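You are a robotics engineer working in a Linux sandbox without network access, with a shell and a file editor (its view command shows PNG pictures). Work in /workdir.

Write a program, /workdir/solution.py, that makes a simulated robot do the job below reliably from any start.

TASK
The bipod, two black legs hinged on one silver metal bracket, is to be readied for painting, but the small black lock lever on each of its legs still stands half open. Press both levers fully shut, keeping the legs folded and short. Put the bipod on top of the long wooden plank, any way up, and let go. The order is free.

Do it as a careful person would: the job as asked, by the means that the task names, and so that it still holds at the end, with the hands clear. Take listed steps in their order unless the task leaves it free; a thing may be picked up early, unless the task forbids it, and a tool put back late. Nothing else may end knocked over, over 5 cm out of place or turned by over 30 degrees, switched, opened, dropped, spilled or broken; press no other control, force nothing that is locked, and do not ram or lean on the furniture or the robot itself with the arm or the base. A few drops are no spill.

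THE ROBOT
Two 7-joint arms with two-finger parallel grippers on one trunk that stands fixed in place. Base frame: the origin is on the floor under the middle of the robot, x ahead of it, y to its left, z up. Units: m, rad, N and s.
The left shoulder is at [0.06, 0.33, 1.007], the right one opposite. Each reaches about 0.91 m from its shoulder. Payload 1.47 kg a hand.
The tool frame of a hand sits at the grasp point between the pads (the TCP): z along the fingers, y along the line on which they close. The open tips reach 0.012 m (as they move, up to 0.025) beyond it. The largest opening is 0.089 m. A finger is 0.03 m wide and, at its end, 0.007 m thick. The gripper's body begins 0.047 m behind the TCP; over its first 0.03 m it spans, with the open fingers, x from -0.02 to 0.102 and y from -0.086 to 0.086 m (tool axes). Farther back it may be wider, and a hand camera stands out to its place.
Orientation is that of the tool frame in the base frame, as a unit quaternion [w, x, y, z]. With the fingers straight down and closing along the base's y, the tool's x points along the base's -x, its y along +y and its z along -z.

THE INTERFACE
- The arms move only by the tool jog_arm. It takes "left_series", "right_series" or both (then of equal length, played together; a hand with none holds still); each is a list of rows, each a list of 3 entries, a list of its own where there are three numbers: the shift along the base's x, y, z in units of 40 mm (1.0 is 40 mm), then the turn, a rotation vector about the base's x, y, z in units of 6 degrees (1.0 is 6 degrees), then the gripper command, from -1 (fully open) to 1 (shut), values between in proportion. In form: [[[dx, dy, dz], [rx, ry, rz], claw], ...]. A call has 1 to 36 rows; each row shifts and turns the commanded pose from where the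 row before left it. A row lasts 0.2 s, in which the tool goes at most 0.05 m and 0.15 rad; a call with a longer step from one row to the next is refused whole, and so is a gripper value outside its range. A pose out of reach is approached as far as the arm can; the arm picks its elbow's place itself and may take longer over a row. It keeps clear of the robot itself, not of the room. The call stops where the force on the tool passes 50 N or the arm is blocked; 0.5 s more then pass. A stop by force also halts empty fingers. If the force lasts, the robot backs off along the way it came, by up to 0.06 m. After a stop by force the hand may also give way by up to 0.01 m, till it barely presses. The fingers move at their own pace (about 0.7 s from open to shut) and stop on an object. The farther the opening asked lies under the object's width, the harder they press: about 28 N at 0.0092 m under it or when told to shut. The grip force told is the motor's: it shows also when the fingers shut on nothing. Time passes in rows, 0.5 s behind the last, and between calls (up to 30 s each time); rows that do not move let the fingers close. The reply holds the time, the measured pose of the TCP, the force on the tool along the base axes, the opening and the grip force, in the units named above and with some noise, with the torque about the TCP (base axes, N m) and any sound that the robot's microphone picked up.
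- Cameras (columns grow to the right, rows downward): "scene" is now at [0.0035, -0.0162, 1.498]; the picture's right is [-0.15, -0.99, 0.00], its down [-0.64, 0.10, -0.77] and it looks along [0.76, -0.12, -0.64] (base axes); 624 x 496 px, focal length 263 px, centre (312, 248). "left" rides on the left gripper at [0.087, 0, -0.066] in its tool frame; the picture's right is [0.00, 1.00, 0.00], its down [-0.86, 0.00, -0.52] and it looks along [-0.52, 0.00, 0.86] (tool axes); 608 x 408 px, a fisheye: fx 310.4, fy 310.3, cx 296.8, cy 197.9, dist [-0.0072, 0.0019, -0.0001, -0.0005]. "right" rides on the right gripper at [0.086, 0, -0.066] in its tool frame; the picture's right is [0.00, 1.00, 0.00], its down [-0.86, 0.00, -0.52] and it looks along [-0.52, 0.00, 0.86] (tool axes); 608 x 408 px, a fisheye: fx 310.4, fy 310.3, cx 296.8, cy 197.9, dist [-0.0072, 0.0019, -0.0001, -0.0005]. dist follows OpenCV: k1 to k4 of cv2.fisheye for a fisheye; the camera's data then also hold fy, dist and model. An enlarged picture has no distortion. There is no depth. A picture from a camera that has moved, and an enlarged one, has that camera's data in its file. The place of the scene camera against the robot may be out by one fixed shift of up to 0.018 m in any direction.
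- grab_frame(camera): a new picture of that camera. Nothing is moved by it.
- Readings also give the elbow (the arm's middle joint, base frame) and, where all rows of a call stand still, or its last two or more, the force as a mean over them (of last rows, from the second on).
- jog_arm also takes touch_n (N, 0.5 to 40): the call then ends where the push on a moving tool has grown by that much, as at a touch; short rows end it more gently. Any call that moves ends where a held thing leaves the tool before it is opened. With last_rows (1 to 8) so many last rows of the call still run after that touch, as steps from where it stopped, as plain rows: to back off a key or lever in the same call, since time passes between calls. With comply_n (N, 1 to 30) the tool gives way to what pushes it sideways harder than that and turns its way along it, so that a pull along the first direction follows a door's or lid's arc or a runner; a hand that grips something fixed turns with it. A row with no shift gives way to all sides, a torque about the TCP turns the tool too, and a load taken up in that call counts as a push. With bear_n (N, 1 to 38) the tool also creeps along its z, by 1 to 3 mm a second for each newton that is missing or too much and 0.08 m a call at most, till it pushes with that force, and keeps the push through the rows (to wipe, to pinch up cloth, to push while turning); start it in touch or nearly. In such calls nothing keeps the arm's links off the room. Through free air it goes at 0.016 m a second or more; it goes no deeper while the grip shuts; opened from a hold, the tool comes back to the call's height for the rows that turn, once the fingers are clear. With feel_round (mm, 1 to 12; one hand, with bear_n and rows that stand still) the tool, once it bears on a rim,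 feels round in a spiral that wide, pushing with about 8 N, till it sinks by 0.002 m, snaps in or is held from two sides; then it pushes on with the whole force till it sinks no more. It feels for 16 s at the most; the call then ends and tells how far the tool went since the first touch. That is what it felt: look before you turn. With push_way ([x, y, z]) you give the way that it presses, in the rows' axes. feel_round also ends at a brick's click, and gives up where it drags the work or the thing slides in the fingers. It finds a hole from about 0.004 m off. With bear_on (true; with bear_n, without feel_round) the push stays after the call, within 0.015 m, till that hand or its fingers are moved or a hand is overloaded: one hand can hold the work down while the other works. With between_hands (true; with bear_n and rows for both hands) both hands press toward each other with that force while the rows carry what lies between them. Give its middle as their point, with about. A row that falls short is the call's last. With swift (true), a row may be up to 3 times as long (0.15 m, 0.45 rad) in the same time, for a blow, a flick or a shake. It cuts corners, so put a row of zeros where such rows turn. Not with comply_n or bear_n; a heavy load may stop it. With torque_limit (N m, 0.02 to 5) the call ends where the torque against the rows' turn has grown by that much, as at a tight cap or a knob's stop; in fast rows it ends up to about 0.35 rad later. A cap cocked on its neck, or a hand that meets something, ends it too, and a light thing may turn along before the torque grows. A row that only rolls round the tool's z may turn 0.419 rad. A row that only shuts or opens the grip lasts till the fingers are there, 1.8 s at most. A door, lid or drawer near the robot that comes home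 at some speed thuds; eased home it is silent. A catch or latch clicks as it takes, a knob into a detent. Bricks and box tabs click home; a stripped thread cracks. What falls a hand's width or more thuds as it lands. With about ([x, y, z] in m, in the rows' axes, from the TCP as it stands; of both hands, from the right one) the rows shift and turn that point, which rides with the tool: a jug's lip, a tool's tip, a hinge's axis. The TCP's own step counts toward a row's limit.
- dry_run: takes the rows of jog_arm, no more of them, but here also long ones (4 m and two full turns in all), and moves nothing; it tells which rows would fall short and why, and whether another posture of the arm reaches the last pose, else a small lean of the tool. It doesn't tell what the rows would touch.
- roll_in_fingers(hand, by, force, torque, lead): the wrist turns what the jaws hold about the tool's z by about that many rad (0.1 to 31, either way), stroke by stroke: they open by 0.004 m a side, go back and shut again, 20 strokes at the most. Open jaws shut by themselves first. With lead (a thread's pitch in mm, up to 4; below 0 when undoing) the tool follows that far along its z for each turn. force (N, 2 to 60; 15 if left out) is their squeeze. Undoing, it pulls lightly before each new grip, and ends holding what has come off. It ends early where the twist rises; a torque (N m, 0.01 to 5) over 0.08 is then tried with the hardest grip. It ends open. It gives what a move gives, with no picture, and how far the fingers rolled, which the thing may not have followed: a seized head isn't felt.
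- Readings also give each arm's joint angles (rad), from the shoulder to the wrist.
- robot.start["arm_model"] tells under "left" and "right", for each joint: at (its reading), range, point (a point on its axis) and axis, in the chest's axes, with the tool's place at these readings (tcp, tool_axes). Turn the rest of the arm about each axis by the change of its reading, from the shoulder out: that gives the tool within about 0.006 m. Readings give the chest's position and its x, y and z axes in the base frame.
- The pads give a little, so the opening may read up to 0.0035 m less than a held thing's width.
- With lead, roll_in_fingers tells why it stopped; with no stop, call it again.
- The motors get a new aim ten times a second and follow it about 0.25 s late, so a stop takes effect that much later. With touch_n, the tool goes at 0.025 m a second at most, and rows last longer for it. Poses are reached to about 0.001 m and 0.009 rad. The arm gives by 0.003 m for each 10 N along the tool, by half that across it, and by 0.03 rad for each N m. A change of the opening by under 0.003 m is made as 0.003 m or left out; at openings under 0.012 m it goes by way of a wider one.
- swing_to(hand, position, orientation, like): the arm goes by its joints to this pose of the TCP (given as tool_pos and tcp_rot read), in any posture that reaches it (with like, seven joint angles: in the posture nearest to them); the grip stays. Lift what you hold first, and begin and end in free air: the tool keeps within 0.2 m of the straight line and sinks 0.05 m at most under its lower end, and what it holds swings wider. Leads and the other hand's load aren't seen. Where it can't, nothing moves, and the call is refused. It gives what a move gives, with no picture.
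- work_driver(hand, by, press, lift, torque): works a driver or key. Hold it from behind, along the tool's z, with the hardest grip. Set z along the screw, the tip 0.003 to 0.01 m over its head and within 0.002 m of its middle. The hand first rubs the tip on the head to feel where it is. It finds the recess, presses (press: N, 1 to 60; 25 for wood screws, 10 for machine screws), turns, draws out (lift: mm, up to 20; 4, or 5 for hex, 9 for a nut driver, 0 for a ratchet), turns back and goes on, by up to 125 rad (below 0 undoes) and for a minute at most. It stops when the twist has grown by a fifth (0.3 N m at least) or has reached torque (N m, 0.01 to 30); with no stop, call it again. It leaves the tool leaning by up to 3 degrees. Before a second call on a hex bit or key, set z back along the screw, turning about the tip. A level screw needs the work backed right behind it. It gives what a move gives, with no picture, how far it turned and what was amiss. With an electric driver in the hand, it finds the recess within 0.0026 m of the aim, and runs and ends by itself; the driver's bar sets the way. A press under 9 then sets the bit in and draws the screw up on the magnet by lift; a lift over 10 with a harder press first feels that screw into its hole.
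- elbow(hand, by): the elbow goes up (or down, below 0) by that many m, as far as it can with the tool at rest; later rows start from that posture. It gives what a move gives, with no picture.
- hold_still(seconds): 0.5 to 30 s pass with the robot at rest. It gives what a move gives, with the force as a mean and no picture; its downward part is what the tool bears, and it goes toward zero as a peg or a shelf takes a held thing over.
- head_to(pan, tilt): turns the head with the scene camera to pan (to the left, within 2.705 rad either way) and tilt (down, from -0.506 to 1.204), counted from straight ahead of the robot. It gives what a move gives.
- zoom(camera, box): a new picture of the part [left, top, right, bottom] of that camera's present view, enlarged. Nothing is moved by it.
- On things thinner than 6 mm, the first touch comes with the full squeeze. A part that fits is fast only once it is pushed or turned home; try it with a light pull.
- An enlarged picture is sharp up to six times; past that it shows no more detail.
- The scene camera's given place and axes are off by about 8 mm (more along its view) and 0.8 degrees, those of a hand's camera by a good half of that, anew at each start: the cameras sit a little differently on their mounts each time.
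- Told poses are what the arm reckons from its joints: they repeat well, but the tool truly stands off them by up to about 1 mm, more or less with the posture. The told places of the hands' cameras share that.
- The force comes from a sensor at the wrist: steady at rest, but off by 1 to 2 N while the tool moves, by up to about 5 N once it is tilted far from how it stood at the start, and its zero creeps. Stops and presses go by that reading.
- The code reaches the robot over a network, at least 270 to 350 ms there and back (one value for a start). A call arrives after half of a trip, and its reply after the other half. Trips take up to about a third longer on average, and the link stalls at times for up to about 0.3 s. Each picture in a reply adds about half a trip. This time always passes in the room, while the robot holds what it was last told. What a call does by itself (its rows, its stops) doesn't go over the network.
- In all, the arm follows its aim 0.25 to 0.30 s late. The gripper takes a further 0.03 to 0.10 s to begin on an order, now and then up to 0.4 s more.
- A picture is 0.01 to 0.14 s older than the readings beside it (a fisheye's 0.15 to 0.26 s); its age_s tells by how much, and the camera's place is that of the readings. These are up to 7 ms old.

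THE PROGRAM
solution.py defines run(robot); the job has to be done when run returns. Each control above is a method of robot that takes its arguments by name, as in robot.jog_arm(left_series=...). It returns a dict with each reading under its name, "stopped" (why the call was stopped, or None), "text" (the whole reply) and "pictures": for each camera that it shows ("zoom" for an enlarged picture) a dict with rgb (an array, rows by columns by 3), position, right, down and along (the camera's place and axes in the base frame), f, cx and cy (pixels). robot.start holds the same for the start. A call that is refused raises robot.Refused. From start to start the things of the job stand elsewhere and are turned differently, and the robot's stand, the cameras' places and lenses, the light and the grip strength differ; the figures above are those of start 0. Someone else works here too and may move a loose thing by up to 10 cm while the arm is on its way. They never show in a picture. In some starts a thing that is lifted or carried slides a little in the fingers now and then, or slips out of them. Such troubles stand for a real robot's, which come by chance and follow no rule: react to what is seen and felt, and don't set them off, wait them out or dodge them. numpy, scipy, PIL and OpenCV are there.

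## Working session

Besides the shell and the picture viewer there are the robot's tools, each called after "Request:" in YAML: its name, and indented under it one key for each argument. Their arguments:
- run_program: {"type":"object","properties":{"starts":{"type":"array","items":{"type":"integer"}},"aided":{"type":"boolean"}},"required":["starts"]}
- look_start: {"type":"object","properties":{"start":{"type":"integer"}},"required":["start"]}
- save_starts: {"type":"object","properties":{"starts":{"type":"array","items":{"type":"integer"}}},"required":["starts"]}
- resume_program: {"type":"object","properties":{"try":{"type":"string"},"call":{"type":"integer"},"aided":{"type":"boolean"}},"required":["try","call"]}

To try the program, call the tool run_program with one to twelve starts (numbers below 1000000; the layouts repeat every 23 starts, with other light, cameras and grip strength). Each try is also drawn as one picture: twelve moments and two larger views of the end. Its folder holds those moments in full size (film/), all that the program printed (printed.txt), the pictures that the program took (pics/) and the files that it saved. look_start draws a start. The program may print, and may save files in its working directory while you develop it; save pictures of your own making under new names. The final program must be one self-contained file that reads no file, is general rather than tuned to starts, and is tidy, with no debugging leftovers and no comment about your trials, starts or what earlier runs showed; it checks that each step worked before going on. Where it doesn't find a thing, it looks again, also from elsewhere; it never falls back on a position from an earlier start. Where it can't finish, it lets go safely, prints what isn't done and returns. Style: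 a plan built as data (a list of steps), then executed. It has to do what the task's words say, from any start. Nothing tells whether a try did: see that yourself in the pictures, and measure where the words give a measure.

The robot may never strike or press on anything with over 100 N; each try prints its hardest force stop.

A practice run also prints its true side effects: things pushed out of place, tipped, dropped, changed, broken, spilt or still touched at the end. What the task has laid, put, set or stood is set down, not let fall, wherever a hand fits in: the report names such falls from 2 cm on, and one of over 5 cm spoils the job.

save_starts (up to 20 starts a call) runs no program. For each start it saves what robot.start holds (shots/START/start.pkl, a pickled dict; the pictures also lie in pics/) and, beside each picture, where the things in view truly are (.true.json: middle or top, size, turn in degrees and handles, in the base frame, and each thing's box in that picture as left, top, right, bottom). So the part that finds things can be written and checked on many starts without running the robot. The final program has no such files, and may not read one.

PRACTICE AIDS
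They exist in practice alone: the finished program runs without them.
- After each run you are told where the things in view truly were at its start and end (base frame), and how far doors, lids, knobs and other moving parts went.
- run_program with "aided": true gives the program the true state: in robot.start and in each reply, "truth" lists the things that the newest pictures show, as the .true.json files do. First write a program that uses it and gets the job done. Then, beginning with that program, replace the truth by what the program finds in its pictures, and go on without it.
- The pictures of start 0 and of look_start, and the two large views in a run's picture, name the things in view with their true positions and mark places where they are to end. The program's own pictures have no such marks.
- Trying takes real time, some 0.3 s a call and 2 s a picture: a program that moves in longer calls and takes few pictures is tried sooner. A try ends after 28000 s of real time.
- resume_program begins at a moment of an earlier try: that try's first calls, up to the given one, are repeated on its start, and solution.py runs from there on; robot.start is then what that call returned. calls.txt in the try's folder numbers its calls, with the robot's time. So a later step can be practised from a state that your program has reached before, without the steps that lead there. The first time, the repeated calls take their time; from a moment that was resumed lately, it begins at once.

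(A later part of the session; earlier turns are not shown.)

```bash
cd /workdir && sed -n 330,760p solution.py
```

```text
    poses = []
    for _ in range(count):
        turn, row, column = np.unravel_index(scores.argmax(), scores.shape)
        shift = np.array([columns[row, column], rows[row, column], 0])
        poses.append(frame(centre + shift, (0, 0, yaws[turn])) @ attitude)
        alike = np.abs(wrap(yaws - yaws[turn])) < 1.6
        scores[alike[:, None, None] & (np.hypot(columns - shift[0], rows - shift[1]) < 0.06)] = -9
    return poses


def outline(view, shape, pose, spacing=5):
    """Points on the shape's visible outline, with their outward directions in the picture."""
    points, outward = [np.zeros((0, 3))], [np.zeros((0, 2))]
    for part in shape.crisp:
        pixels = view.project(apply(pose, part))
        ring = cv2.convexHull(pixels.astype(np.float32), returnPoints=False).ravel()
        run = pixels[np.roll(ring, -1)] - pixels[ring]
        length = np.linalg.norm(run, axis=1)
        counts = np.minimum(np.round(length / spacing), 200).astype(int)
        edge = np.repeat(np.arange(len(ring)), counts)
        share = (np.arange(len(edge)) - (counts.cumsum() - counts)[edge] + 0.5) / counts[edge]
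        points.append(part[ring][edge] + (part[np.roll(ring, -1)] - part[ring])[edge] * share[:, None])
        outward.append(run[edge, ::-1] * (1, -1) / length[edge, None])
    points, outward = np.vstack(points), np.vstack(outward)
    if not len(points):
        return points, outward
    covered = view.silhouette(shape.crisp + shape.blank, pose) + 0 * view.black
    beyond = view.project(apply(pose, points))[:, None] + outward[:, None] * np.array([[2.5], [5]])
    visible = sample(covered, beyond).sum(axis=1) < 0.3
    return points[visible], outward[visible]


def edge_gaps(image, pixels, outward, radius):
    """How far outward of each pixel the image falls off; NaN where it does not."""
    steps = np.arange(-radius - 1, radius + 2)
    profile = sample(image, pixels[:, None] + outward[:, None] * steps[:, None])
    fall, steps = np.nan_to_num(profile[:, :-2] - profile[:, 2:]), steps[1:-1]
    best = np.clip(np.argmax(fall * np.exp(-0.5 * (steps / radius) ** 2), axis=1), 1, len(steps) - 2)
    before, peak, after = (fall[np.arange(len(fall)), best + k] for k in (-1, 0, 1))
    gaps = steps[best] + np.clip(0.5 * (before - after) / np.minimum(before - 2 * peak + after, -1e-6), -1, 1)
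    return np.where(peak > 0.06, gaps, np.nan)


def edge_pulls(view, cue, shape, pose, nudged, reach):
    """For each outline point, in units of reach: the way to its edge, then how far each nudged pose moves it."""
    points, outward = outline(view, shape, pose)
    if not len(points):
        return np.zeros((1 + len(nudged), 0))
    radius = max(3, int(reach * view.pixels_per_metre(apply(pose, points.mean(axis=0)))))
    pixels = view.project(apply(pose, points))
    moves = [((view.project(apply(other, points)) - pixels) * outward).sum(axis=1) for other in nudged]
    return np.array([edge_gaps(getattr(view, cue), pixels, outward, radius), *moves]) / radius


def support(view, cue, shape, pose, slack):
    """The share of outline points that have an edge within slack (m)."""
    points, outward = outline(view, shape, pose)
    if len(points) < 6:
        return 0.0
    limit = max(1.2, slack * view.pixels_per_metre(apply(pose, points.mean(axis=0))))
    gaps = edge_gaps(getattr(view, cue), view.project(apply(pose, points)), outward, int(limit) + 3)
    return float(np.mean(np.abs(gaps) < limit))


Fit = namedtuple("Fit", "pose support")


def fit(views, cue, shape, guess, freedom, ranges):
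    """Moves a pose till the shape's outline lies on the edges of a cue in all views.

    freedom: how far it may shift along and turn about its heading, the level line across it and the
    vertical; ranges: how far edges are looked for in each round (m).
    """
    level = frame(guess[:3, 3], (0, 0, heading(guess)))

    def changed(change):
        return level @ frame(change[:3], change[3:]) @ np.linalg.inv(level) @ guess

    change, pose = np.zeros(6), guess
    stiffness = 1 / np.square(freedom)
    for reach in ranges:
        nudged = [changed(change + 1e-5 * axis) for axis in np.eye(6)]
        rows = np.hstack([edge_pulls(view, cue, shape, pose, nudged, reach) for view in views])
        if rows.shape[1] < 20:
            return Fit(pose, 0.0)
        gaps, *slopes = rows[:, np.isfinite(rows[0])]
        slopes, step = np.array(slopes) / 1e-5, np.zeros(6)
        for spread in (1, 0.5, 0.3, 0.25):
            weights = 100 / rows.shape[1] / (spread ** 2 + (gaps - step @ slopes) ** 2)
            step = np.linalg.solve((slopes * weights) @ slopes.T + np.diag(stiffness),
                                   (slopes * weights) @ gaps - stiffness * change)
        change += step
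        pose = changed(change)
    return Fit(pose, np.mean([support(view, cue, shape, pose, ranges[-1] / 2) for view in views]))


def ranked(fits):
    return sorted(fits, key=lambda result: -result.support)


def fit_fingers(view, tool):
    """The shift, in the tool frame, by which the camera misplaces its own open fingers."""
    shape = Shape(*([part - CAMERA for part in parts] for parts in OPEN_FINGERS))
    guesses = [tool @ frame(CAMERA + (0, y, z)) for y, z in product((0, -0.007, 0.007), (0, -0.008, 0.008))]
    best = ranked(fit([view], "black", shape, guess, [0.008] * 3 + [0.006] * 3,
                      (0.007, 0.005, 0.003, 0.002, 0.001, 0.001)) for guess in guesses)[0]
    return Fit(np.linalg.inv(tool) @ best.pose @ frame(-CAMERA), best.support)


def fit_plank(view, guess, height_freedom=0.0002):
    return fit([view], "wood", PLANK, guess, (0.03, 0.03, height_freedom, 0.002, 0.002, 0.2),
               (0.025, 0.015, 0.008, 0.006, 0.006))


def spot_plank(view, near, extent):
    rest = frame((*near[:2], PLANK_TOP))
    return ranked(fit_plank(view, guess) for guess in search(view, "wood", PLANK, rest, extent, 0.005, 4))


def follow_plank(view, known):
    """The plank's pose near a known one, even if much of it is hidden; None if the view bears out none."""
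    def shares(pose):
        wood = view.wood[view.silhouette(PLANK.crisp, pose) > 0]
        return np.array([np.sum(wood > 0.5), np.sum(wood < 0.5)]) / max(len(wood), 1)

    same = fit_plank(view, known).pose
    poses = [same, *(other.pose for other in spot_plank(view, known[:3, 3], 0.15))]
    best = max(poses, key=lambda pose: shares(pose) @ (1, -1) + 0.03 * (pose is same))
    return best if shares(best)[1] < 0.06 else None


def contrast(view, cue, shape, pose):
    """How much blacker the picture is inside the shape than round it."""
    scale = view.pixels_per_metre(pose[:3, 3]) / 1000
    crisp, rough, blank = (view.silhouette(parts, pose) for parts in shape)
    whole = crisp | rough | blank
    inside = (crisp > blank) | (rough > 0)
    around = grown(whole, round(8 * scale)) > grown(whole, round(1.5 * scale))
    black = getattr(view, cue) > BLACK
    return black[inside].sum() / max(inside.sum(), 1) - black[around].sum() / max(around.sum(), 1)


Sighting = namedtuple("Sighting", "pose support spread")
SLIDING, TUMBLING = (0.02, 0.02, 1e-4, 5e-4, 5e-4, 0.2), (0.02, 0.02, 0.02, 0.3, 0.2, 0.2)


def fit_bipod(views, cue, levers, spread, guess, freedom):
    shape = bipod_shape(levers, spread)
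    pose, edges = fit(views, cue, shape, guess, freedom, (0.009, 0.006, 0.004, 0.003, 0.004))
    return Sighting(pose, edges * np.mean([contrast(view, cue, shape, pose) for view in views]), spread)


def spot_bipod(view, cue, levers, spread, rests):
    """Rough sightings of the bipod, shifted and turned from any of these poses."""
    return ranked(fit_bipod([view], cue, levers, spread, guess, SLIDING) for rest in rests
                  for guess in search(view, cue, bipod_shape(levers, spread), rest, 0.14, 0.0025, 3))


def black_rods(views, cue, near):
    """Frames at both ends of the largest lumps that are black in all views, with x along the lump."""
    grid = np.moveaxis(np.mgrid[-0.15:0.15:0.003, -0.15:0.15:0.003, 0.004:0.1:0.003], 0, -1) + (*near[:2], BENCH)
    black = np.array([[sample(getattr(view, cue), view.project(layer)) for layer in grid] for view in views])
    lumps = ndimage.label(~(black < BLACK).any(axis=0) & ((black >= BLACK).sum(axis=0) > 1))[0]
    sizes = np.bincount(lumps.ravel())
    for points in [grid[lumps == lump] for lump in np.argsort(-sizes)[1:4] if sizes[lump] > 800]:
        middle = points.mean(axis=0)
        axis = np.linalg.svd(points - middle, full_matrices=False)[2][0]
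        for way in (axis, -axis):
            end = middle + way * np.percentile((points - middle) @ way, 1)
            yield frame(end, (0, 0, np.arctan2(way[1], way[0]))) @ frame(turn=(0, -np.arcsin(way[2]), 0))


def study_bipod(views, cue, levers, rough):
    """Sightings of the bipod lying in any way near a rough pose; a folded one is believed sooner."""
    guesses = [rod @ frame((0.083, 0, depth), (roll, 0, 0)) for rod in black_rods(views, cue, rough[:3, 3])
               for depth in (-0.003, -0.013) for roll in np.radians(np.arange(0, 360, 30))]
    folded = ranked(fit_bipod(views, cue, levers, FOLDED, guess, TUMBLING) for guess in [rough, *guesses])
    unfolded = [fit_bipod(views, cue, levers, spread, start.pose @ frame(turn=(roll, 0, 0)), TUMBLING)
                for start in folded[:6] for spread in SPREADS for roll in (-0.4, 0.4)]
    return folded + [sighting._replace(support=sighting.support - 0.08) for sighting in unfolded]


def fit_leg(view, bipod, name):
    """The bipod's pose as this one leg tells it: the legs have some play on their hinges."""
    return fit([view], "black", leg_shape(name), bipod, (0.001, 0.002, 0.0002, 0.005, 0.005, 0.01),
               (0.002, 0.0015, 0.001, 0.001))


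def lever_mismatch(view, pose, name):
    """The area (mm2) where a shut lever would hide the ground but it shows, or the other way round."""
    scale = view.pixels_per_metre(apply(pose, LEGS[name].hinge)) / 1000
    shape, margin = bipod_shape(dict.fromkeys(LEGS, True)), round(1.2 * scale)
    collar = view.silhouette(LEGS[name].parts[1:2], pose)
    lock = collar | view.silhouette(lever_parts(name, True), pose)
    whole = view.silhouette(shape.crisp + shape.blank, pose)
    covered = grown(collar, round(4 * scale)) > grown(1 - lock, margin)
    bared = view.silhouette(lever_parts(name, False), pose) > grown(whole, margin)
    return np.sum(covered & ~(view.black > 0.25) | bared & ~(view.black < 0.55)) / scale ** 2


class Room:
    """How much free bench lies round each place near the bipod."""

    CELL, CELLS = 0.004, 110

    def __init__(self, view, bipod, plank):
        self.centre = np.array([*bipod[:2, 3], BENCH])
        top = np.nan_to_num(view.from_above(view.rgb, self.centre, self.CELLS, self.CELL))
        edges = cv2.morphologyEx(top, cv2.MORPH_GRADIENT, np.ones((3, 3))).max(axis=2)
        own = view.silhouette([BULK], bipod).astype(np.float32)
        own = grown(np.uint8(view.from_above(own, self.centre, self.CELLS, self.CELL) > 0), 6)
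        free = np.uint8((edges < 0.08) & (top.min(axis=2) > 0.6)) | own
        free = cv2.morphologyEx(free, cv2.MORPH_CLOSE, np.ones((3, 3))) > 0
        free &= paint(free.shape, [self.cell_of(apply(plank, PLANK.crisp[0]))]) == 0
        patches = cv2.connectedComponents(free.astype(np.uint8), connectivity=4)[1]
        bench = free & (patches == patches[self.CELLS, self.CELLS])
        self.clearance = cv2.distanceTransform(bench.astype(np.uint8), cv2.DIST_L2, 5) * self.CELL

    def cell_of(self, points):
        return (points - self.centre)[:, :2] / self.CELL + self.CELLS

    def around(self, bipod, half_length=0.075):
        """The least free distance from the bipod's long axis."""
        axis = apply(bipod, np.linspace(-half_length, half_length, 11)[:, None] * (1, 0, 0))
        return np.nan_to_num(sample(self.clearance, self.cell_of(axis)[None])).min()


# ---------------------------------------------------------------- the robot

def snap(robot, camera, box=None):
    if box is None:
        return robot.grab_frame(camera=camera)["pictures"][camera]
    return robot.zoom(camera=camera, box=box)["pictures"]["zoom"]


class Arm:
    """One arm with its gripper and hand camera."""

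    def __init__(self, robot, side):
        self.robot, self.side, self.reading = robot, side, robot.start
        outward = 1 if side == "left" else -1
        self.shoulder = np.array([0.06, 0.33 * outward, 1.007])
        self.rest = tool_pose((0.33, 0.55 * outward, 1.08), 0.3 * outward)
        self.claw = -1.0
        self.parked = False
        self.loaded = False
        self.clicked = False
        self.camera_error = None

    def read(self, name):
        return self.reading[f"{self.side}_{name}"]

    @property
    def pose(self):
        pose = frame(self.read("tool_pos"))
        pose[:3, :3] = Rotation.from_quat(np.roll(self.read("tcp_rot"), -1)).as_matrix()
        return pose

    def bearing(self, place):
        return np.arctan2(*(place[:2] - self.shoulder[:2])[::-1])

    def reaches(self, *poses, spare=0.0):
        """Whether the arm takes these tool poses with ease, elbow up."""
        for pose in poses:
            way = pose[:3, 2]
            wrist = pose[:3, 3] - WRIST * way - self.shoulder
            stretch = np.hypot(wrist @ way, np.linalg.norm(wrist - wrist @ way * way) - 0.076)
            yaw, lean = tool_angles(pose)
            twist = abs(yaw - self.bearing(pose[:3, 3]))
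            if stretch > 0.632 - spare or twist > 2.1 - 1.3 * lean - 5 * spare or np.linalg.norm(wrist) < 0.3:
                return False
        return True

    def jog(self, rows, **options):
        """Plays (shift, turn) rows; tells whether they were stopped."""
        self.parked = False
        series = [[(shift / 0.04).tolist(), (np.degrees(turn) / 6).tolist(), self.claw] for shift, turn in rows]
        for first in range(0, len(series), 36):
            self.reading = self.robot.jog_arm(**{f"{self.side}_series": series[first:first + 36]}, **options)
            self.clicked |= "click" in self.reading["text"]
            if self.reading["stopped"]:
                return True
        return False

    def rows_through(self, goals, stride):
        poses = [self.pose]
        for goal in goals:
            swing = np.linalg.norm(tool_angles(goal) - tool_angles(poses[-1]))
            poses += between(poses[-1], goal, int(max(apart(goal, poses[-1]) / stride, swing / 0.1)) + 1)
        return [((after - before)[:3, 3], Rotation.from_matrix(after[:3, :3] @ before[:3, :3].T).as_rotvec())
                for before, after in zip(poses, poses[1:])]

    def move(self, *goals, stride=0.03):
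        """Goes through free air and checks that it has arrived."""
        for course in (goals, goals[-1:]):
            if self.jog(self.rows_through(course, stride) + [(np.zeros(3), np.zeros(3))]):
                raise Setback(f"the {self.side} arm was {self.reading['stopped']}")
            if apart(self.pose, goals[-1]) < 0.004 and np.abs(self.pose - goals[-1]).max() < 0.03:
                return
        raise Setback(f"the {self.side} arm fell short")

    def feel(self, *goals, stride=0.0015):
        """Goes slowly and stops at a touch; tells whether there was one."""
        return self.jog(self.rows_through(goals, stride), touch_n=4)

    def travel(self, goal):
        """Goes over whatever lies on the bench, and arrives with the fingers wide open."""
        if self.pose[2, 3] < CRUISE - 0.01:
            self.move(backed_off(self.pose))
        self.aim_fingers(WIDE_OPEN)
        self.move(goal)

    def aim_fingers(self, opening):
        """Sets the opening that the fingers take up during the next move."""
        self.claw = float(1 - 2 * opening / WIDE_OPEN)

    def grip(self, opening):
        self.aim_fingers(opening)
        self.jog([(np.zeros(3), np.zeros(3))])

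    def check_load(self):
        if self.read("grip_width") < 0.01:
            raise Setback("the bipod is not in the fingers")

    def set_down(self):
        """Lowers the load till it rests on something, lets go and draws back."""
        if self.read("grip_width") >= 0.01:
            lowest = fingertip_pose((0, 0, BENCH - 0.002), *tool_angles(self.pose))
            self.feel(raised(self.pose, lowest[2, 3] - self.pose[2, 3]))
            self.grip(min(self.read("grip_width") + 0.02, WIDE_OPEN))
        self.loaded = False
        self.move(backed_off(self.pose))

    def park(self):
        if self.parked:
            return
        if self.pose[2, 3] < 1.03:
            place = self.pose[:3, 3] - 0.1 * level_way(self.bearing(self.pose[:3, 3]))
            self.travel(tool_pose((*place[:2], 1.05), *tool_angles(self.pose)))
        self.reading = self.robot.swing_to(
            hand=self.side, position=self.rest[:3, 3].tolist(), like=[0, -0.3, 0, 1.9, 0, 1.5, 0],
            orientation=np.roll(Rotation.from_matrix(self.rest[:3, :3]).as_quat(), 1).tolist())
        if apart(self.pose, self.rest) > 0.02:
            raise Setback(f"the {self.side} arm did not get out of the way")
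        self.parked = True

    def gauge_camera(self):
        """Measures, on the open fingers, how the camera sits on its mount; a dark background may spoil that."""
        self.grip(WIDE_OPEN)
        for next_yaw in (0, -0.7, 0.7, 0):
            fingers = fit_fingers(View(snap(self.robot, self.side, [110, 48, 490, 408])), self.pose)
            if fingers.support > 0.85:
                self.camera_error = fingers.pose
                return
            self.park()
            self.move(tool_pose(self.rest[:3, 3], next_yaw))
        raise Setback(f"the {self.side} camera does not show its fingers well")

    def view(self, box=None):
        tool = self.pose
        return View(snap(self.robot, self.side, box), tool @ np.linalg.inv(tool @ self.camera_error),
                    [apply(tool, part) for part in gripper_parts(self.read("grip_width"))])

    def hull(self):
        """Convex parts that enclose the hand with its load, and the arm."""
        joints = np.array([apply(self.pose, (0, 0, -WRIST)), self.read("elbow"), self.shoulder]) * 1000
        return [apply(self.pose, box((-45, 115), (-85, 85), (-250, -45))),
                apply(self.pose, box((-25, 25), (-50, 50), (-50, 25))),
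                *(np.vstack([ball(one, 80), ball(other, 80)]) for one, other in zip(joints, joints[1:]))]


# ---------------------------------------------------------------- planning

# point: on the bipod, the fingers go in just over it and up to depth beyond; turns: of the hand
# against the bipod's heading.
Hold = namedtuple("Hold", "point depth turns opening cost")
ALONG, ACROSS = (0, np.pi), (-np.pi / 2, np.pi / 2)
SLANTING = tuple(np.radians([-135, -45, 45, 135]))
HOLDS = [
    Hold(ON_AXIS["legs"], 0.032, ALONG, 0.056, 0.0),
    Hold((0.067, 0.02, -0.002), 0, ACROSS[:1], 0.07, 1.5),    # a wing of the bracket, edge to edge
    Hold((0.067, -0.02, -0.002), 0, ACROSS[1:], 0.07, 1.5),
    Hold(ON_AXIS["bracket"], 0.032, ALONG, 0.076, 2.0),
    Hold(ON_AXIS["collars"], 0.032, ALONG, 0.076, 3.0),
]
LEANS = np.radians([0, 15, 25, 35, 45])
CLEARANCES = (0.004, PLANK_SIZE[2] + 0.002)  # of the fingertips, over the bipod's ground
LIFT = 0.01                               # between the carried bipod and what it passes over


class Grasp(namedtuple("Grasp", "arm hold turn lean clearance")):
    """A way for one arm to take the bipod."""

    @property
    def cost(self):
        return self.hold.cost + (self.lean / 0.5) ** 2 + 30 * self.clearance

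    def aim(self, bipod):
        return apply(bipod, self.hold.point) + (0, 0, 0.015)

    def depth(self, bipod):
        room = self.aim(bipod)[2] - ground_of(bipod) - self.clearance - FINGER_HALF_WIDTH * np.sin(self.lean)
        return min(self.hold.depth, room / np.cos(self.lean))

    def pose(self, bipod):
        return (tool_pose(self.aim(bipod), heading(bipod) + self.turn, self.lean)
                @ frame((0, 0, self.depth(bipod) - FINGER_TIP)))


class Press(namedtuple("Press", "arm turn lean")):
    """A way for one arm to shut levers with its closed fingertips."""

    def pose(self, bipod, name):
        yaw = heading(bipod) + self.turn
        return fingertip_pose(apply(bipod, LEGS[name].press) - 0.006 * level_way(yaw), yaw, self.lean)

    def viewpoint(self, bipod, name):
        return frame(LEGS[name].view * bipod[:3, 1]) @ backed_off(self.pose(bipod, name))


def over_plank(points, plank, margin):
    return (np.abs(apply(np.linalg.inv(plank), points)[..., :2]) < PLANK_SIZE[:2] / 2 + margin).all(axis=-1)


def clears_plank(tool, opening, plank):
    fingers = apply(tool, [(x, side * (opening / 2 + thickness), z) for x in (-0.015, 0, 0.015) for side in (-1, 1)
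                           for z, thickness in FINGER_THICKNESS.items()])
    return not (over_plank(fingers, plank, 0.004) & (fingers[:, 2] < PLANK_TOP + 0.001)).any()


def off_plank(place, plank):
```

```bash
cd /workdir && sed -n 760,1210p solution.py
```

```text
def off_plank(place, plank):
    """The level way that leads from the plank to this place."""
    spine = (PLANK_SIZE[0] - PLANK_SIZE[1]) / 2
    x, y, _ = apply(np.linalg.inv(plank), place)
    return level_way(heading(plank) + np.arctan2(y, x - np.clip(x, -spine, spine)))


def grasps(arms, bipod, plank):
    """The grasps that are in reach, deep enough and clear of the plank, the best first."""
    def serves(grasp):
        pose = grasp.pose(bipod)
        return (grasp.depth(bipod) >= grasp.hold.depth / 2 and grasp.arm.reaches(pose, backed_off(pose))
                and clears_plank(pose, grasp.hold.opening, plank))

    options = [Grasp(arm, hold, turn, lean, clearance)
               for arm, hold, lean, clearance in product(arms, HOLDS, LEANS, CLEARANCES)
               for turn in hold.turns if turn in ALONG or upright(bipod)]
    return sorted(filter(serves, options), key=lambda grasp: grasp.cost)


Stroke = namedtuple("Stroke", "arm start way dragging")


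def plan_stroke(arms, bipod, plank):
    """A stroke of the closed fingertips that takes the bipod away from the plank, or else nearer; or None.

    It pushes an end that stands out over the plank's top; failing that, it bears on the bipod and drags it.
    """
    points = apply(bipod, BULK)
    away = off_plank(bipod[:3, 3], plank) if over_plank(points, plank, 0.03).any() else level_way(np.pi)
    collars = points[np.abs(BULK[:, 0] - ON_AXIS["collars"][0]) < 0.015]
    tops = {"collars": collars[:, 2].max() - 0.008, "bracket": points[:, 2].max() - 0.012}
    pushes = [(np.array([*apply(bipod, ON_AXIS[end])[:2], PLANK_TOP + 0.002]) - 0.045 * away, 0.075 * away, False)
              for end, top in tops.items() if top > PLANK_TOP]
    drags = [(apply(bipod, spot), 0.035 * away, True) for spot in ON_AXIS.values()]
    for (edge, way, dragging), lean, arm, turn in product(pushes + drags, LEANS, arms, ALONG + ACROSS + SLANTING):
        start = fingertip_pose(edge, heading(bipod) + turn, lean)
        if arm.reaches(start, backed_off(start), frame(way) @ start) and clears_plank(start, 0, plank):
            return Stroke(arm, start, way, dragging)
    return None


def plan_press(arms, bipod, plank, names, spare=0.0):
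    """The most upright way to press all these levers, or None."""
    def serves(press, name):
        pose = press.pose(bipod, name)
        return (upright(bipod) and clears_plank(pose, 0, plank)
                and press.arm.reaches(pose, raised(pose, 0.02), press.viewpoint(bipod, name), spare=spare))

    options = (Press(arm, turn, lean) for lean, arm, turn in product(LEANS[:3], arms, (0, np.pi)))
    return next((press for press in options if all(serves(press, name) for name in names)), None)


def put(bipod, place, yaw):
    """The bipod, turned level to this heading and resting on a ground as high as place."""
    above = np.array([0, 0, bipod[2, 3] - ground_of(bipod)])
    return frame(place + above, (0, 0, yaw - heading(bipod))) @ frame(-bipod[:3, 3]) @ bipod


def can_carry(grasp, bipod, goal):
    start, end = grasp.pose(bipod), grasp.pose(goal)
    return (grasp.arm.reaches(end, backed_off(end))
            and grasp.arm.reaches(*between(raised(start, PLANK_TOP - ground_of(bipod)), end, 5), spare=-0.005))


def plan_laying(options, bipod, plank):
    """The best grasp and goal for laying the bipod along the plank's middle line, or None."""
    def cost(pair):
        grasp, goal = pair
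        return grasp.cost + 15 * np.linalg.norm(apply(goal, BALANCE)[:2] - plank[:2, 3])

    goals = [put(bipod, apply(plank, (along, 0, 0)), heading(plank) + turn)
             for along in np.linspace(-0.075, 0.075, 7) for turn in (0, np.pi)]
    pairs = sorted(product(options, goals), key=cost)
    return next(((grasp, goal) for grasp, goal in pairs if can_carry(grasp, bipod, goal)), None)


def plan_shift(arms, bipod, plank, room, levers):
    """A grasp and the nearest free place from which the rest of the job is in easy reach, or None."""
    options = grasps(arms, bipod, plank)
    steps = np.arange(-0.3, 0.301, 0.025)
    motions = sorted(product(steps, steps, np.radians(np.arange(-120, 121, 20))),
                     key=lambda motion: np.hypot(*motion[:2]) + 0.08 * abs(motion[2]))
    for dx, dy, turn in motions:
        goal = put(bipod, np.array([bipod[0, 3] + dx, bipod[1, 3] + dy, BENCH]), heading(bipod) + turn)
        if room.around(goal) < 0.06 or not plan_press(arms, goal, plank, levers, 0.015):
            continue
        grasp = next((option for option in options if can_carry(option, bipod, goal)), None)
        if grasp and plan_laying(grasps(arms, goal, plank), goal, plank):
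            return grasp, goal
    return None


def lies_on(bipod, plank):
    return ground_of(bipod) == PLANK_TOP and over_plank(apply(bipod, BULK), plank, 0.004).all()


# ---------------------------------------------------------------- the job

WORK_RANGE = 0.75
HEAD_POSES = [(0.0, 0.75), (0.5, 0.7), (-0.5, 0.7)]
SWEEP = list(product((0.58, 0.8), (0.45, 0.22, 0, -0.22, -0.45)))


class Job:
    """What is known of the things, and the actions on them."""

    def __init__(self, robot):
        self.robot = robot
        self.arms = [Arm(robot, side) for side in ("left", "right")]
        self.head, self.head_error = None, np.eye(4)
        self.plank = self.bipod = None
        self.last_seen = {}
        self.levers = dict.fromkeys(LEGS, False)
        self.spread = FOLDED

    # ---- states

    def cameras_gauged(self):
        return all(arm.camera_error is not None for arm in self.arms)

    def plank_found(self):
        return self.plank is not None

    def bipod_found(self):
        return self.bipod is not None

    def bipod_free(self):
        return self.bipod_on_plank() or bool(grasps(self.arms, self.bipod, self.plank))

    def open_levers(self):
        return [name for name, shut in self.levers.items() if not shut]

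    def pressing(self):
        return plan_press(self.arms, self.bipod, self.plank, self.open_levers())

    def levers_in_reach(self):
        return self.pressing() is not None

    def lever_shut(self, name):
        return self.levers[name]

    def laying(self):
        return plan_laying(grasps(self.arms, self.bipod, self.plank), self.bipod, self.plank)

    def plank_in_reach(self):
        return self.bipod_on_plank() or self.laying() is not None

    def bipod_on_plank(self):
        return lies_on(self.bipod, self.plank) and self.spread == FOLDED

    def hands_clear(self):
        return all(arm.parked for arm in self.arms)

    # ---- looking

    def bring(self, arm, pose):
        for other in self.arms:
            if other is not arm:
                other.park()
        arm.travel(pose)

    def look_down_on(self, place, distance):
        """Points the nearer hand's camera at a place; returns that arm, or None if it is too far."""
        arm = min(self.arms, key=lambda arm: np.linalg.norm(place - arm.shoulder))
        sight = CAMERA + distance * np.array([-np.sin(CAMERA_TILT), 0, np.cos(CAMERA_TILT)])
        for lean in np.radians([20, 30, 40, 50, 60, 10, 0]):
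            pose = tool_pose(place, arm.bearing(place), lean) @ frame(-sight)
            if arm.reaches(pose):
                self.bring(arm, pose)
                return arm
        return None

    def turn_head(self, pan, tilt):
        if self.head != (pan, tilt):
            self.robot.head_to(pan=pan, tilt=tilt)
            self.head = (pan, tilt)

    def scene_view(self, points, hidden=()):
        wide = View(snap(self.robot, "scene"), self.head_error)
        return View(snap(self.robot, "scene", wide.box_around(points)), self.head_error, hidden)

    def leads(self, name, cue, shape, height):
        """Places where a thing may be: where it last was, what the head shows, then all over the bench."""
        if name in self.last_seen:
            yield self.last_seen[name]
        for pan, tilt in HEAD_POSES:
            self.withdraw()
            self.turn_head(pan, tilt)
            rest = frame(WORK_RANGE * level_way(pan) + (0, 0, height))
            view = self.scene_view(apply(rest, box((-250, 250), (-400, 400), (0,))))
            yield from (pose[:3, 3] for pose in search(view, cue, shape, rest, 0.5, 0.004, 5))
        yield from (np.array([x, y, height]) for x, y in SWEEP)

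    def track_down(self, name, leads, sight, distance):
        """Follows the leads till a hand camera has the thing squarely in view."""
        tried = []
        for place in leads:
            if any(np.linalg.norm(place - earlier) < 0.05 for earlier in tried):
                continue
            tried.append(place)
            for _ in range(3):
                arm = self.look_down_on(place, distance)
                pose = sight(arm, place) if arm else None
                if pose is None:
                    break
                offset, place = np.linalg.norm(pose[:2, 3] - place[:2]), pose[:3, 3]
                if offset < 0.07:
                    self.last_seen[name] = place
                    return pose
        raise Setback(f"the {name} is not to be seen")

    def sight_plank(self, arm, near):
        best = spot_plank(arm.view(), near, 0.2)[0]
        return best.pose if best.support > 0.7 else None

    def glance(self, arm, rests):
        """The best sighting of the bipod, shifted and turned from these poses, and the camera's whole view."""
        wide, cue = arm.view(), "black" if upright(rests[0]) else "bluish"
        rough = spot_bipod(wide, cue, self.levers, self.spread, rests)
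        close = arm.view(wide.box_around(apply(rough[0].pose, BULK)))
        fits = (fit_bipod([close], cue, self.levers, self.spread, guess.pose, SLIDING) for guess in rough)
        return ranked(fits)[0], wide

    def sight_bipod(self, arm, near):
        """The bipod's pose, or None. Unless it plainly stands upright, it is looked at from two more sides."""
        self.spread = FOLDED
        best, wide = self.glance(arm, [standing(near, 0, ground) for ground in (BENCH, PLANK_TOP)])
        if best.support > 0.72:
            return best.pose
        near = best.pose[:3, 3]
        away = 0.07 * off_plank(near, self.plank)
        lookers = (self.look_down_on(near + away + np.cross(away, (0, 0, side)), 0.27) for side in (1, -1))
        views = [wide, *(arm.view() for arm in lookers if arm)]
        pose, score, spread = ranked(sighting for cue in ("black", "bluish")
                                     for sighting in study_bipod(views, cue, self.levers, best.pose))[0]
        if score < 0.42:
            return None
        self.spread = spread
        level = upright(pose) and self.spread == FOLDED
        return standing(pose[:3, 3], heading(pose), ground_of(pose)) if level else pose

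    def confirm_bipod(self, arm):
        """Checks from close by that the bipod lies as it did; returns the camera's view."""
        best, view = self.glance(arm, [self.bipod])
        if best.support < 0.2:
            raise Setback("the bipod is not to be seen where it was")
        moved = apart(best.pose, self.bipod) > 0.015 or askew(best.pose, self.bipod) > 0.15
        self.bipod, self.last_seen["bipod"] = best.pose, best.pose[:3, 3]
        if moved:
            raise Setback("the bipod no longer lies as it did")
        return view

    def sight_lock(self, arm, name):
        """The bipod's pose as this leg's lock tells it, and a close view of the lock."""
        wide = self.confirm_bipod(arm)
        close = arm.view(wide.box_around(apply(self.bipod, LEGS[name].parts[1])))
        return fit_leg(close, self.bipod, name).pose, close

    def plank_under(self, arm, held):
        """Where the head camera shows the plank while the arm holds the bipod over it, or None."""
        hidden = arm.hull() + [apply(held, 1.15 * BULK)]
        view = self.scene_view(apply(self.plank, box((-250, 250), (-150, 150), (0,))), hidden)
        return follow_plank(view, self.plank)

    # ---- actions

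    def gauge_cameras(self):
        for arm in self.arms:
            arm.gauge_camera()
            arm.park()

    def find_plank(self):
        self.plank = self.track_down("plank", self.leads("plank", "wood", PLANK, PLANK_TOP), self.sight_plank, 0.42)
        self.turn_head(*HEAD_POSES[0])
        hidden = [part for arm in self.arms for part in arm.hull()]
        seen = fit_plank(self.scene_view(apply(self.plank, PLANK.crisp[0]), hidden), self.plank, 0.01)
        if seen.support > 0.7:
            self.head_error = self.plank @ np.linalg.inv(seen.pose) @ self.head_error

    def find_bipod(self):
        leads = self.leads("bipod", "black", bipod_shape(self.levers), BENCH - lowest_point(np.eye(4)))
        self.bipod = self.track_down("bipod", leads, self.sight_bipod, 0.23)
        self.turn_head(*HEAD_POSES[0])

    def survey(self):
        """The free room round the bipod."""
        middle = self.bipod[:3, 3]
        arm = self.look_down_on(middle - 0.12 * level_way(np.arctan2(middle[1], middle[0])), 0.42)
        if arm is None:
            raise Setback("the bipod lies too far away")
        return Room(arm.view(), self.bipod, self.plank)

    def free_bipod(self):
        """Slides the bipod to where the fingers get round it."""
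        stroke = plan_stroke(self.arms, self.bipod, self.plank)
        if stroke is None or self.survey().around(frame(0.6 * stroke.way) @ self.bipod, 0) < 0.02:
            raise Setback("there is no way to get at the bipod")
        arm = stroke.arm
        self.bring(arm, backed_off(stroke.start))
        self.confirm_bipod(arm)
        arm.aim_fingers(0)
        arm.move(backed_off(raised(stroke.start, 0.025)))
        arm.feel(raised(stroke.start, 0.025), stride=0.005)
        arm.feel(stroke.start)
        push = {"bear_n": 4, "push_way": [0, 0, -1]} if stroke.dragging else {"touch_n": 8}
        arm.jog(arm.rows_through([frame(stroke.way) @ arm.pose], 0.003), **push)
        arm.move(backed_off(arm.pose))
        self.plank = self.bipod = None

    def shut_lever(self, name):
        press = self.pressing()
        arm = press.arm
        self.bring(arm, backed_off(press.pose(self.bipod, name)))
        pose = press.pose(self.sight_lock(arm, name)[0], name)
        arm.aim_fingers(0)
        arm.move(backed_off(raised(pose, 0.018)))
        if arm.feel(raised(pose, 0.018), stride=0.005):
            raise Setback("the fingers met something over the lever")
        self.levers[name], arm.clicked = None, False
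        arm.feel(pose)
        arm.move(raised(pose, 0.018))
        arm.travel(press.viewpoint(self.bipod, name))
        pose, view = self.sight_lock(arm, name)
        if lever_mismatch(view, pose, name) > LEGS[name].mismatch * (1 if arm.clicked else 0.3):
            raise Setback(f"the {name} lever still stands open")
        self.levers[name] = True

    def pick_up(self, grasp, height):
        """Takes the bipod and lifts it clear of this height; returns its pose against the hand."""
        arm = grasp.arm
        self.bring(arm, backed_off(grasp.pose(self.bipod)))
        self.confirm_bipod(arm)
        pose = grasp.pose(self.bipod)
        arm.aim_fingers(grasp.hold.opening)
        arm.move(backed_off(pose))
        arm.feel(pose, stride=0.004)
        if apart(arm.pose, pose) > 0.005:
            raise Setback("the fingers met something on their way to the bipod")
        arm.loaded = True
        arm.grip(0)
        arm.check_load()
        self.carry(arm, raised(pose, max(height - ground_of(self.bipod), 0) + LIFT))
        return np.linalg.inv(pose) @ self.bipod

    def carry(self, arm, pose):
        arm.move(pose, stride=0.02)
        arm.check_load()

    def let_go(self, arm, in_hand):
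        self.last_seen["bipod"] = (arm.pose @ in_hand)[:3, 3]
        arm.set_down()
        self.bipod = None

    def shift_bipod(self):
        """Puts the bipod where the rest of the job is in easy reach."""
        room = self.survey()
        plan = plan_shift(self.arms, self.bipod, self.plank, room, self.open_levers())
        if not plan:
            raise Setback("there is no way to bring the bipod to a better place")
        grasp, goal = plan
        in_hand = np.linalg.inv(grasp.pose(self.bipod)) @ self.bipod
        way = between(grasp.pose(self.bipod), grasp.pose(goal), 12)
        free = min(room.around(pose @ in_hand) for pose in way) > 0.03 and ground_of(self.bipod) == BENCH
        height = BENCH if free else PLANK_TOP
        in_hand = self.pick_up(grasp, height)
        self.carry(grasp.arm, raised(grasp.pose(goal), height - BENCH + LIFT))
        self.let_go(grasp.arm, in_hand)

    def lay_on_plank(self):
        """Lets go only with the plank in sight under the bipod; else takes the bipod back."""
        grasp, goal = self.laying()
        in_hand = self.pick_up(grasp, PLANK_TOP)
        lifted = grasp.arm.pose
        for _ in range(3):
            self.carry(grasp.arm, raised(grasp.pose(goal), LIFT))
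            self.plank = self.plank_under(grasp.arm, grasp.arm.pose @ in_hand)
            if self.plank is None:
                break
            self.last_seen["plank"] = self.plank[:3, 3]
            if lies_on(goal, self.plank):
                self.let_go(grasp.arm, in_hand)
                self.plank = None
                return
            plan = plan_laying([grasp], self.bipod, self.plank)
            if plan is None:
                break
            goal = plan[1]
        self.carry(grasp.arm, lifted)
        raise Setback("the plank is not where it was")

    def withdraw(self):
        for arm in self.arms:
            arm.park()

    def recover(self):
        """Sets down what a hand may hold, and doubts where the things are."""
        self.plank = self.bipod = None
        for arm in self.arms:
            if arm.loaded:
                self.last_seen["bipod"] = np.array([*arm.pose[:2, 3], BENCH])
                arm.set_down()


# ---------------------------------------------------------------- the plan

Step = namedtuple("Step", "goal done action setbacks")
PLAN = [
    Step("gauge the hand cameras", Job.cameras_gauged, Job.gauge_cameras, 2),
    Step("find the plank", Job.plank_found, Job.find_plank, 2),
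    Step("find the bipod", Job.bipod_found, Job.find_bipod, 2),
    Step("slide the bipod free for a grip", Job.bipod_free, Job.free_bipod, 4),
    Step("bring the levers within reach", Job.levers_in_reach, Job.shift_bipod, 8),
    *(Step(f"shut the {name} lever", partial(Job.lever_shut, name=name), partial(Job.shut_lever, name=name), 5)
      for name in LEGS),
    Step("bring the bipod within reach of the plank", Job.plank_in_reach, Job.shift_bipod, 8),
    Step("lay the bipod on the plank", Job.bipod_on_plank, Job.lay_on_plank, 10),
    Step("take the hands away", Job.hands_clear, Job.withdraw, 3),
]
MOST_ROUNDS = 100


def attempt(robot, action):
    """Runs an action; tells whether it went as meant."""
    try:
        action()
    except (Setback, robot.Refused) as trouble:
        print(f"Setback: {trouble}")
        return False
    return True


def run(robot):
    """Always works on the first step whose goal does not hold, till none is left."""
    job, setbacks = Job(robot), Counter()
    for _ in range(MOST_ROUNDS):
        step = next((step for step in PLAN if not step.done(job)), None)
        if step is None:
            print("Done: both levers are shut and the bipod lies on the plank.")
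            return
        if setbacks[step.goal] >= step.setbacks:
            break
        print(f"Step: {step.goal}")
        if not attempt(robot, partial(step.action, job)):
            setbacks[step.goal] += 1
            attempt(robot, job.recover)
    attempt(robot, job.recover)
    attempt(robot, job.withdraw)
    print("Not done: " + "; ".join(later.goal for later in PLAN[PLAN.index(step):-1]))
```

```bash
cd /workdir && ls runs/021_start16 runs/021_start16/pics | head -150; cat runs/021_start16/calls.txt | cut -c1-150
```

```text
runs/021_start16:
calls.txt
film
film.png
pics
printed.txt
solution.py

runs/021_start16/pics:
000_left.json
000_left.png
000_right.json
000_right.png
000_scene.json
000_scene.png
002_zoom.json
002_zoom.png
006_zoom.json
006_zoom.png
010_scene.json
010_scene.png
011_zoom.json
011_zoom.png
013_right.json
013_right.png
015_scene.json
015_scene.png
016_zoom.json
016_zoom.png
018_scene.json
018_scene.png
019_zoom.json
019_zoom.png
022_left.json
022_left.png
023_zoom.json
023_zoom.png
025_left.json
025_left.png
026_zoom.json
026_zoom.png
028_zoom.json
028_zoom.png
037_left.json
037_left.png
038_zoom.json
038_zoom.png
039_zoom.json
039_zoom.png
042_left.json
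042_left.png
043_zoom.json
043_zoom.png
044_zoom.json
044_zoom.png
053_left.json
053_left.png
054_zoom.json
054_zoom.png
055_zoom.json
055_zoom.png
058_left.json
058_left.png
059_zoom.json
059_zoom.png
067_scene.json
067_scene.png
068_zoom.json
068_zoom.png
077_right.json
077_right.png
078_scene.json
078_scene.png
079_zoom.json
079_zoom.png
081_right.json
081_right.png
082_zoom.json
082_zoom.png
085_right.json
085_right.png
087_right.json
087_right.png
090_right.json
090_right.png
091_zoom.json
091_zoom.png
093_right.json
093_right.png
094_scene.json
094_scene.png
095_zoom.json
095_zoom.png
097_right.json
097_right.png
098_zoom.json
098_zoom.png
100_right.json
100_right.png
103_right.json
103_right.png
106_right.json
106_right.png
107_zoom.json
107_zoom.png
109_right.json
109_right.png
110_scene.json
110_scene.png
111_zoom.json
111_zoom.png
113_right.json
113_right.png
114_zoom.json
114_zoom.png
116_right.json
116_right.png
117_zoom.json
117_zoom.png
120_right.json
120_right.png
122_right.json
122_right.png
1 1.0 s jog_arm
2 1.3 s zoom
3 5.2 s swing_to
4 6.2 s jog_arm
5 6.6 s zoom
6 10.4 s swing_to
7 12.0 s head_to
8 12.4 s grab_frame
9 13.0 s zoom
10 17.4 s jog_arm
11 17.9 s grab_frame
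12 18.6 s grab_frame
13 19.2 s zoom
14 21.8 s swing_to
15 22.2 s grab_frame
16 22.8 s zoom
17 27.8 s jog_arm
18 28.2 s grab_frame
19 28.9 s zoom
20 32.2 s jog_arm
21 32.5 s grab_frame
22 33.2 s zoom
23 33.9 s zoom
24 35.4 s jog_arm
25 39.4 s jog_arm
26 42.6 s jog_arm
27 44.0 s jog_arm
28 45.7 s jog_arm
29 47.4 s jog_arm
30 47.9 s grab_frame
31 48.5 s zoom
32 49.2 s zoom
33 51.0 s jog_arm
34 51.3 s grab_frame
35 52.0 s zoom
36 52.6 s zoom
37 54.1 s jog_arm
38 58.0 s jog_arm
39 61.4 s jog_arm
40 62.6 s jog_arm
41 64.5 s jog_arm
42 66.0 s jog_arm
43 66.4 s grab_frame
44 67.1 s zoom
45 67.7 s zoom
46 69.6 s jog_arm
47 70.0 s grab_frame
48 70.7 s zoom
49 72.2 s jog_arm
50 78.2 s jog_arm
51 80.2 s jog_arm
52 82.0 s jog_arm
53 87.3 s jog_arm
54 87.7 s grab_frame
55 88.3 s zoom
56 91.5 s jog_arm
57 92.8 s jog_arm
58 94.5 s jog_arm
59 96.6 s jog_arm
60 99.6 s swing_to
61 104.5 s jog_arm
62 104.8 s grab_frame
63 105.5 s grab_frame
64 106.0 s zoom
65 108.5 s jog_arm
66 109.0 s grab_frame
67 109.7 s zoom
68 112.1 s jog_arm
69 112.5 s grab_frame
70 114.8 s jog_arm
71 115.2 s grab_frame
72 129.6 s jog_arm
73 129.9 s grab_frame
74 130.7 s zoom
75 135.9 s jog_arm
76 136.2 s grab_frame
77 136.9 s grab_frame
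78 137.5 s zoom
79 140.0 s jog_arm
80 140.4 s grab_frame
81 141.1 s zoom
82 143.1 s jog_arm
83 143.5 s grab_frame
84 145.8 s jog_arm
85 146.2 s grab_frame
86 159.5 s jog_arm
87 159.9 s grab_frame
88 160.6 s zoom
89 165.5 s jog_arm
90 165.9 s grab_frame
91 166.6 s grab_frame
92 167.1 s zoom
93 170.0 s jog_arm
94 170.4 s grab_frame
95 171.2 s zoom
96 173.6 s jog_arm
97 173.9 s grab_frame
98 174.7 s zoom
99 177.0 s jog_arm
100 177.3 s grab_frame
101 179.6 s jog_arm
102 180.0 s grab_frame
103 190.7 s jog_arm
104 193.3 s swing_to
```

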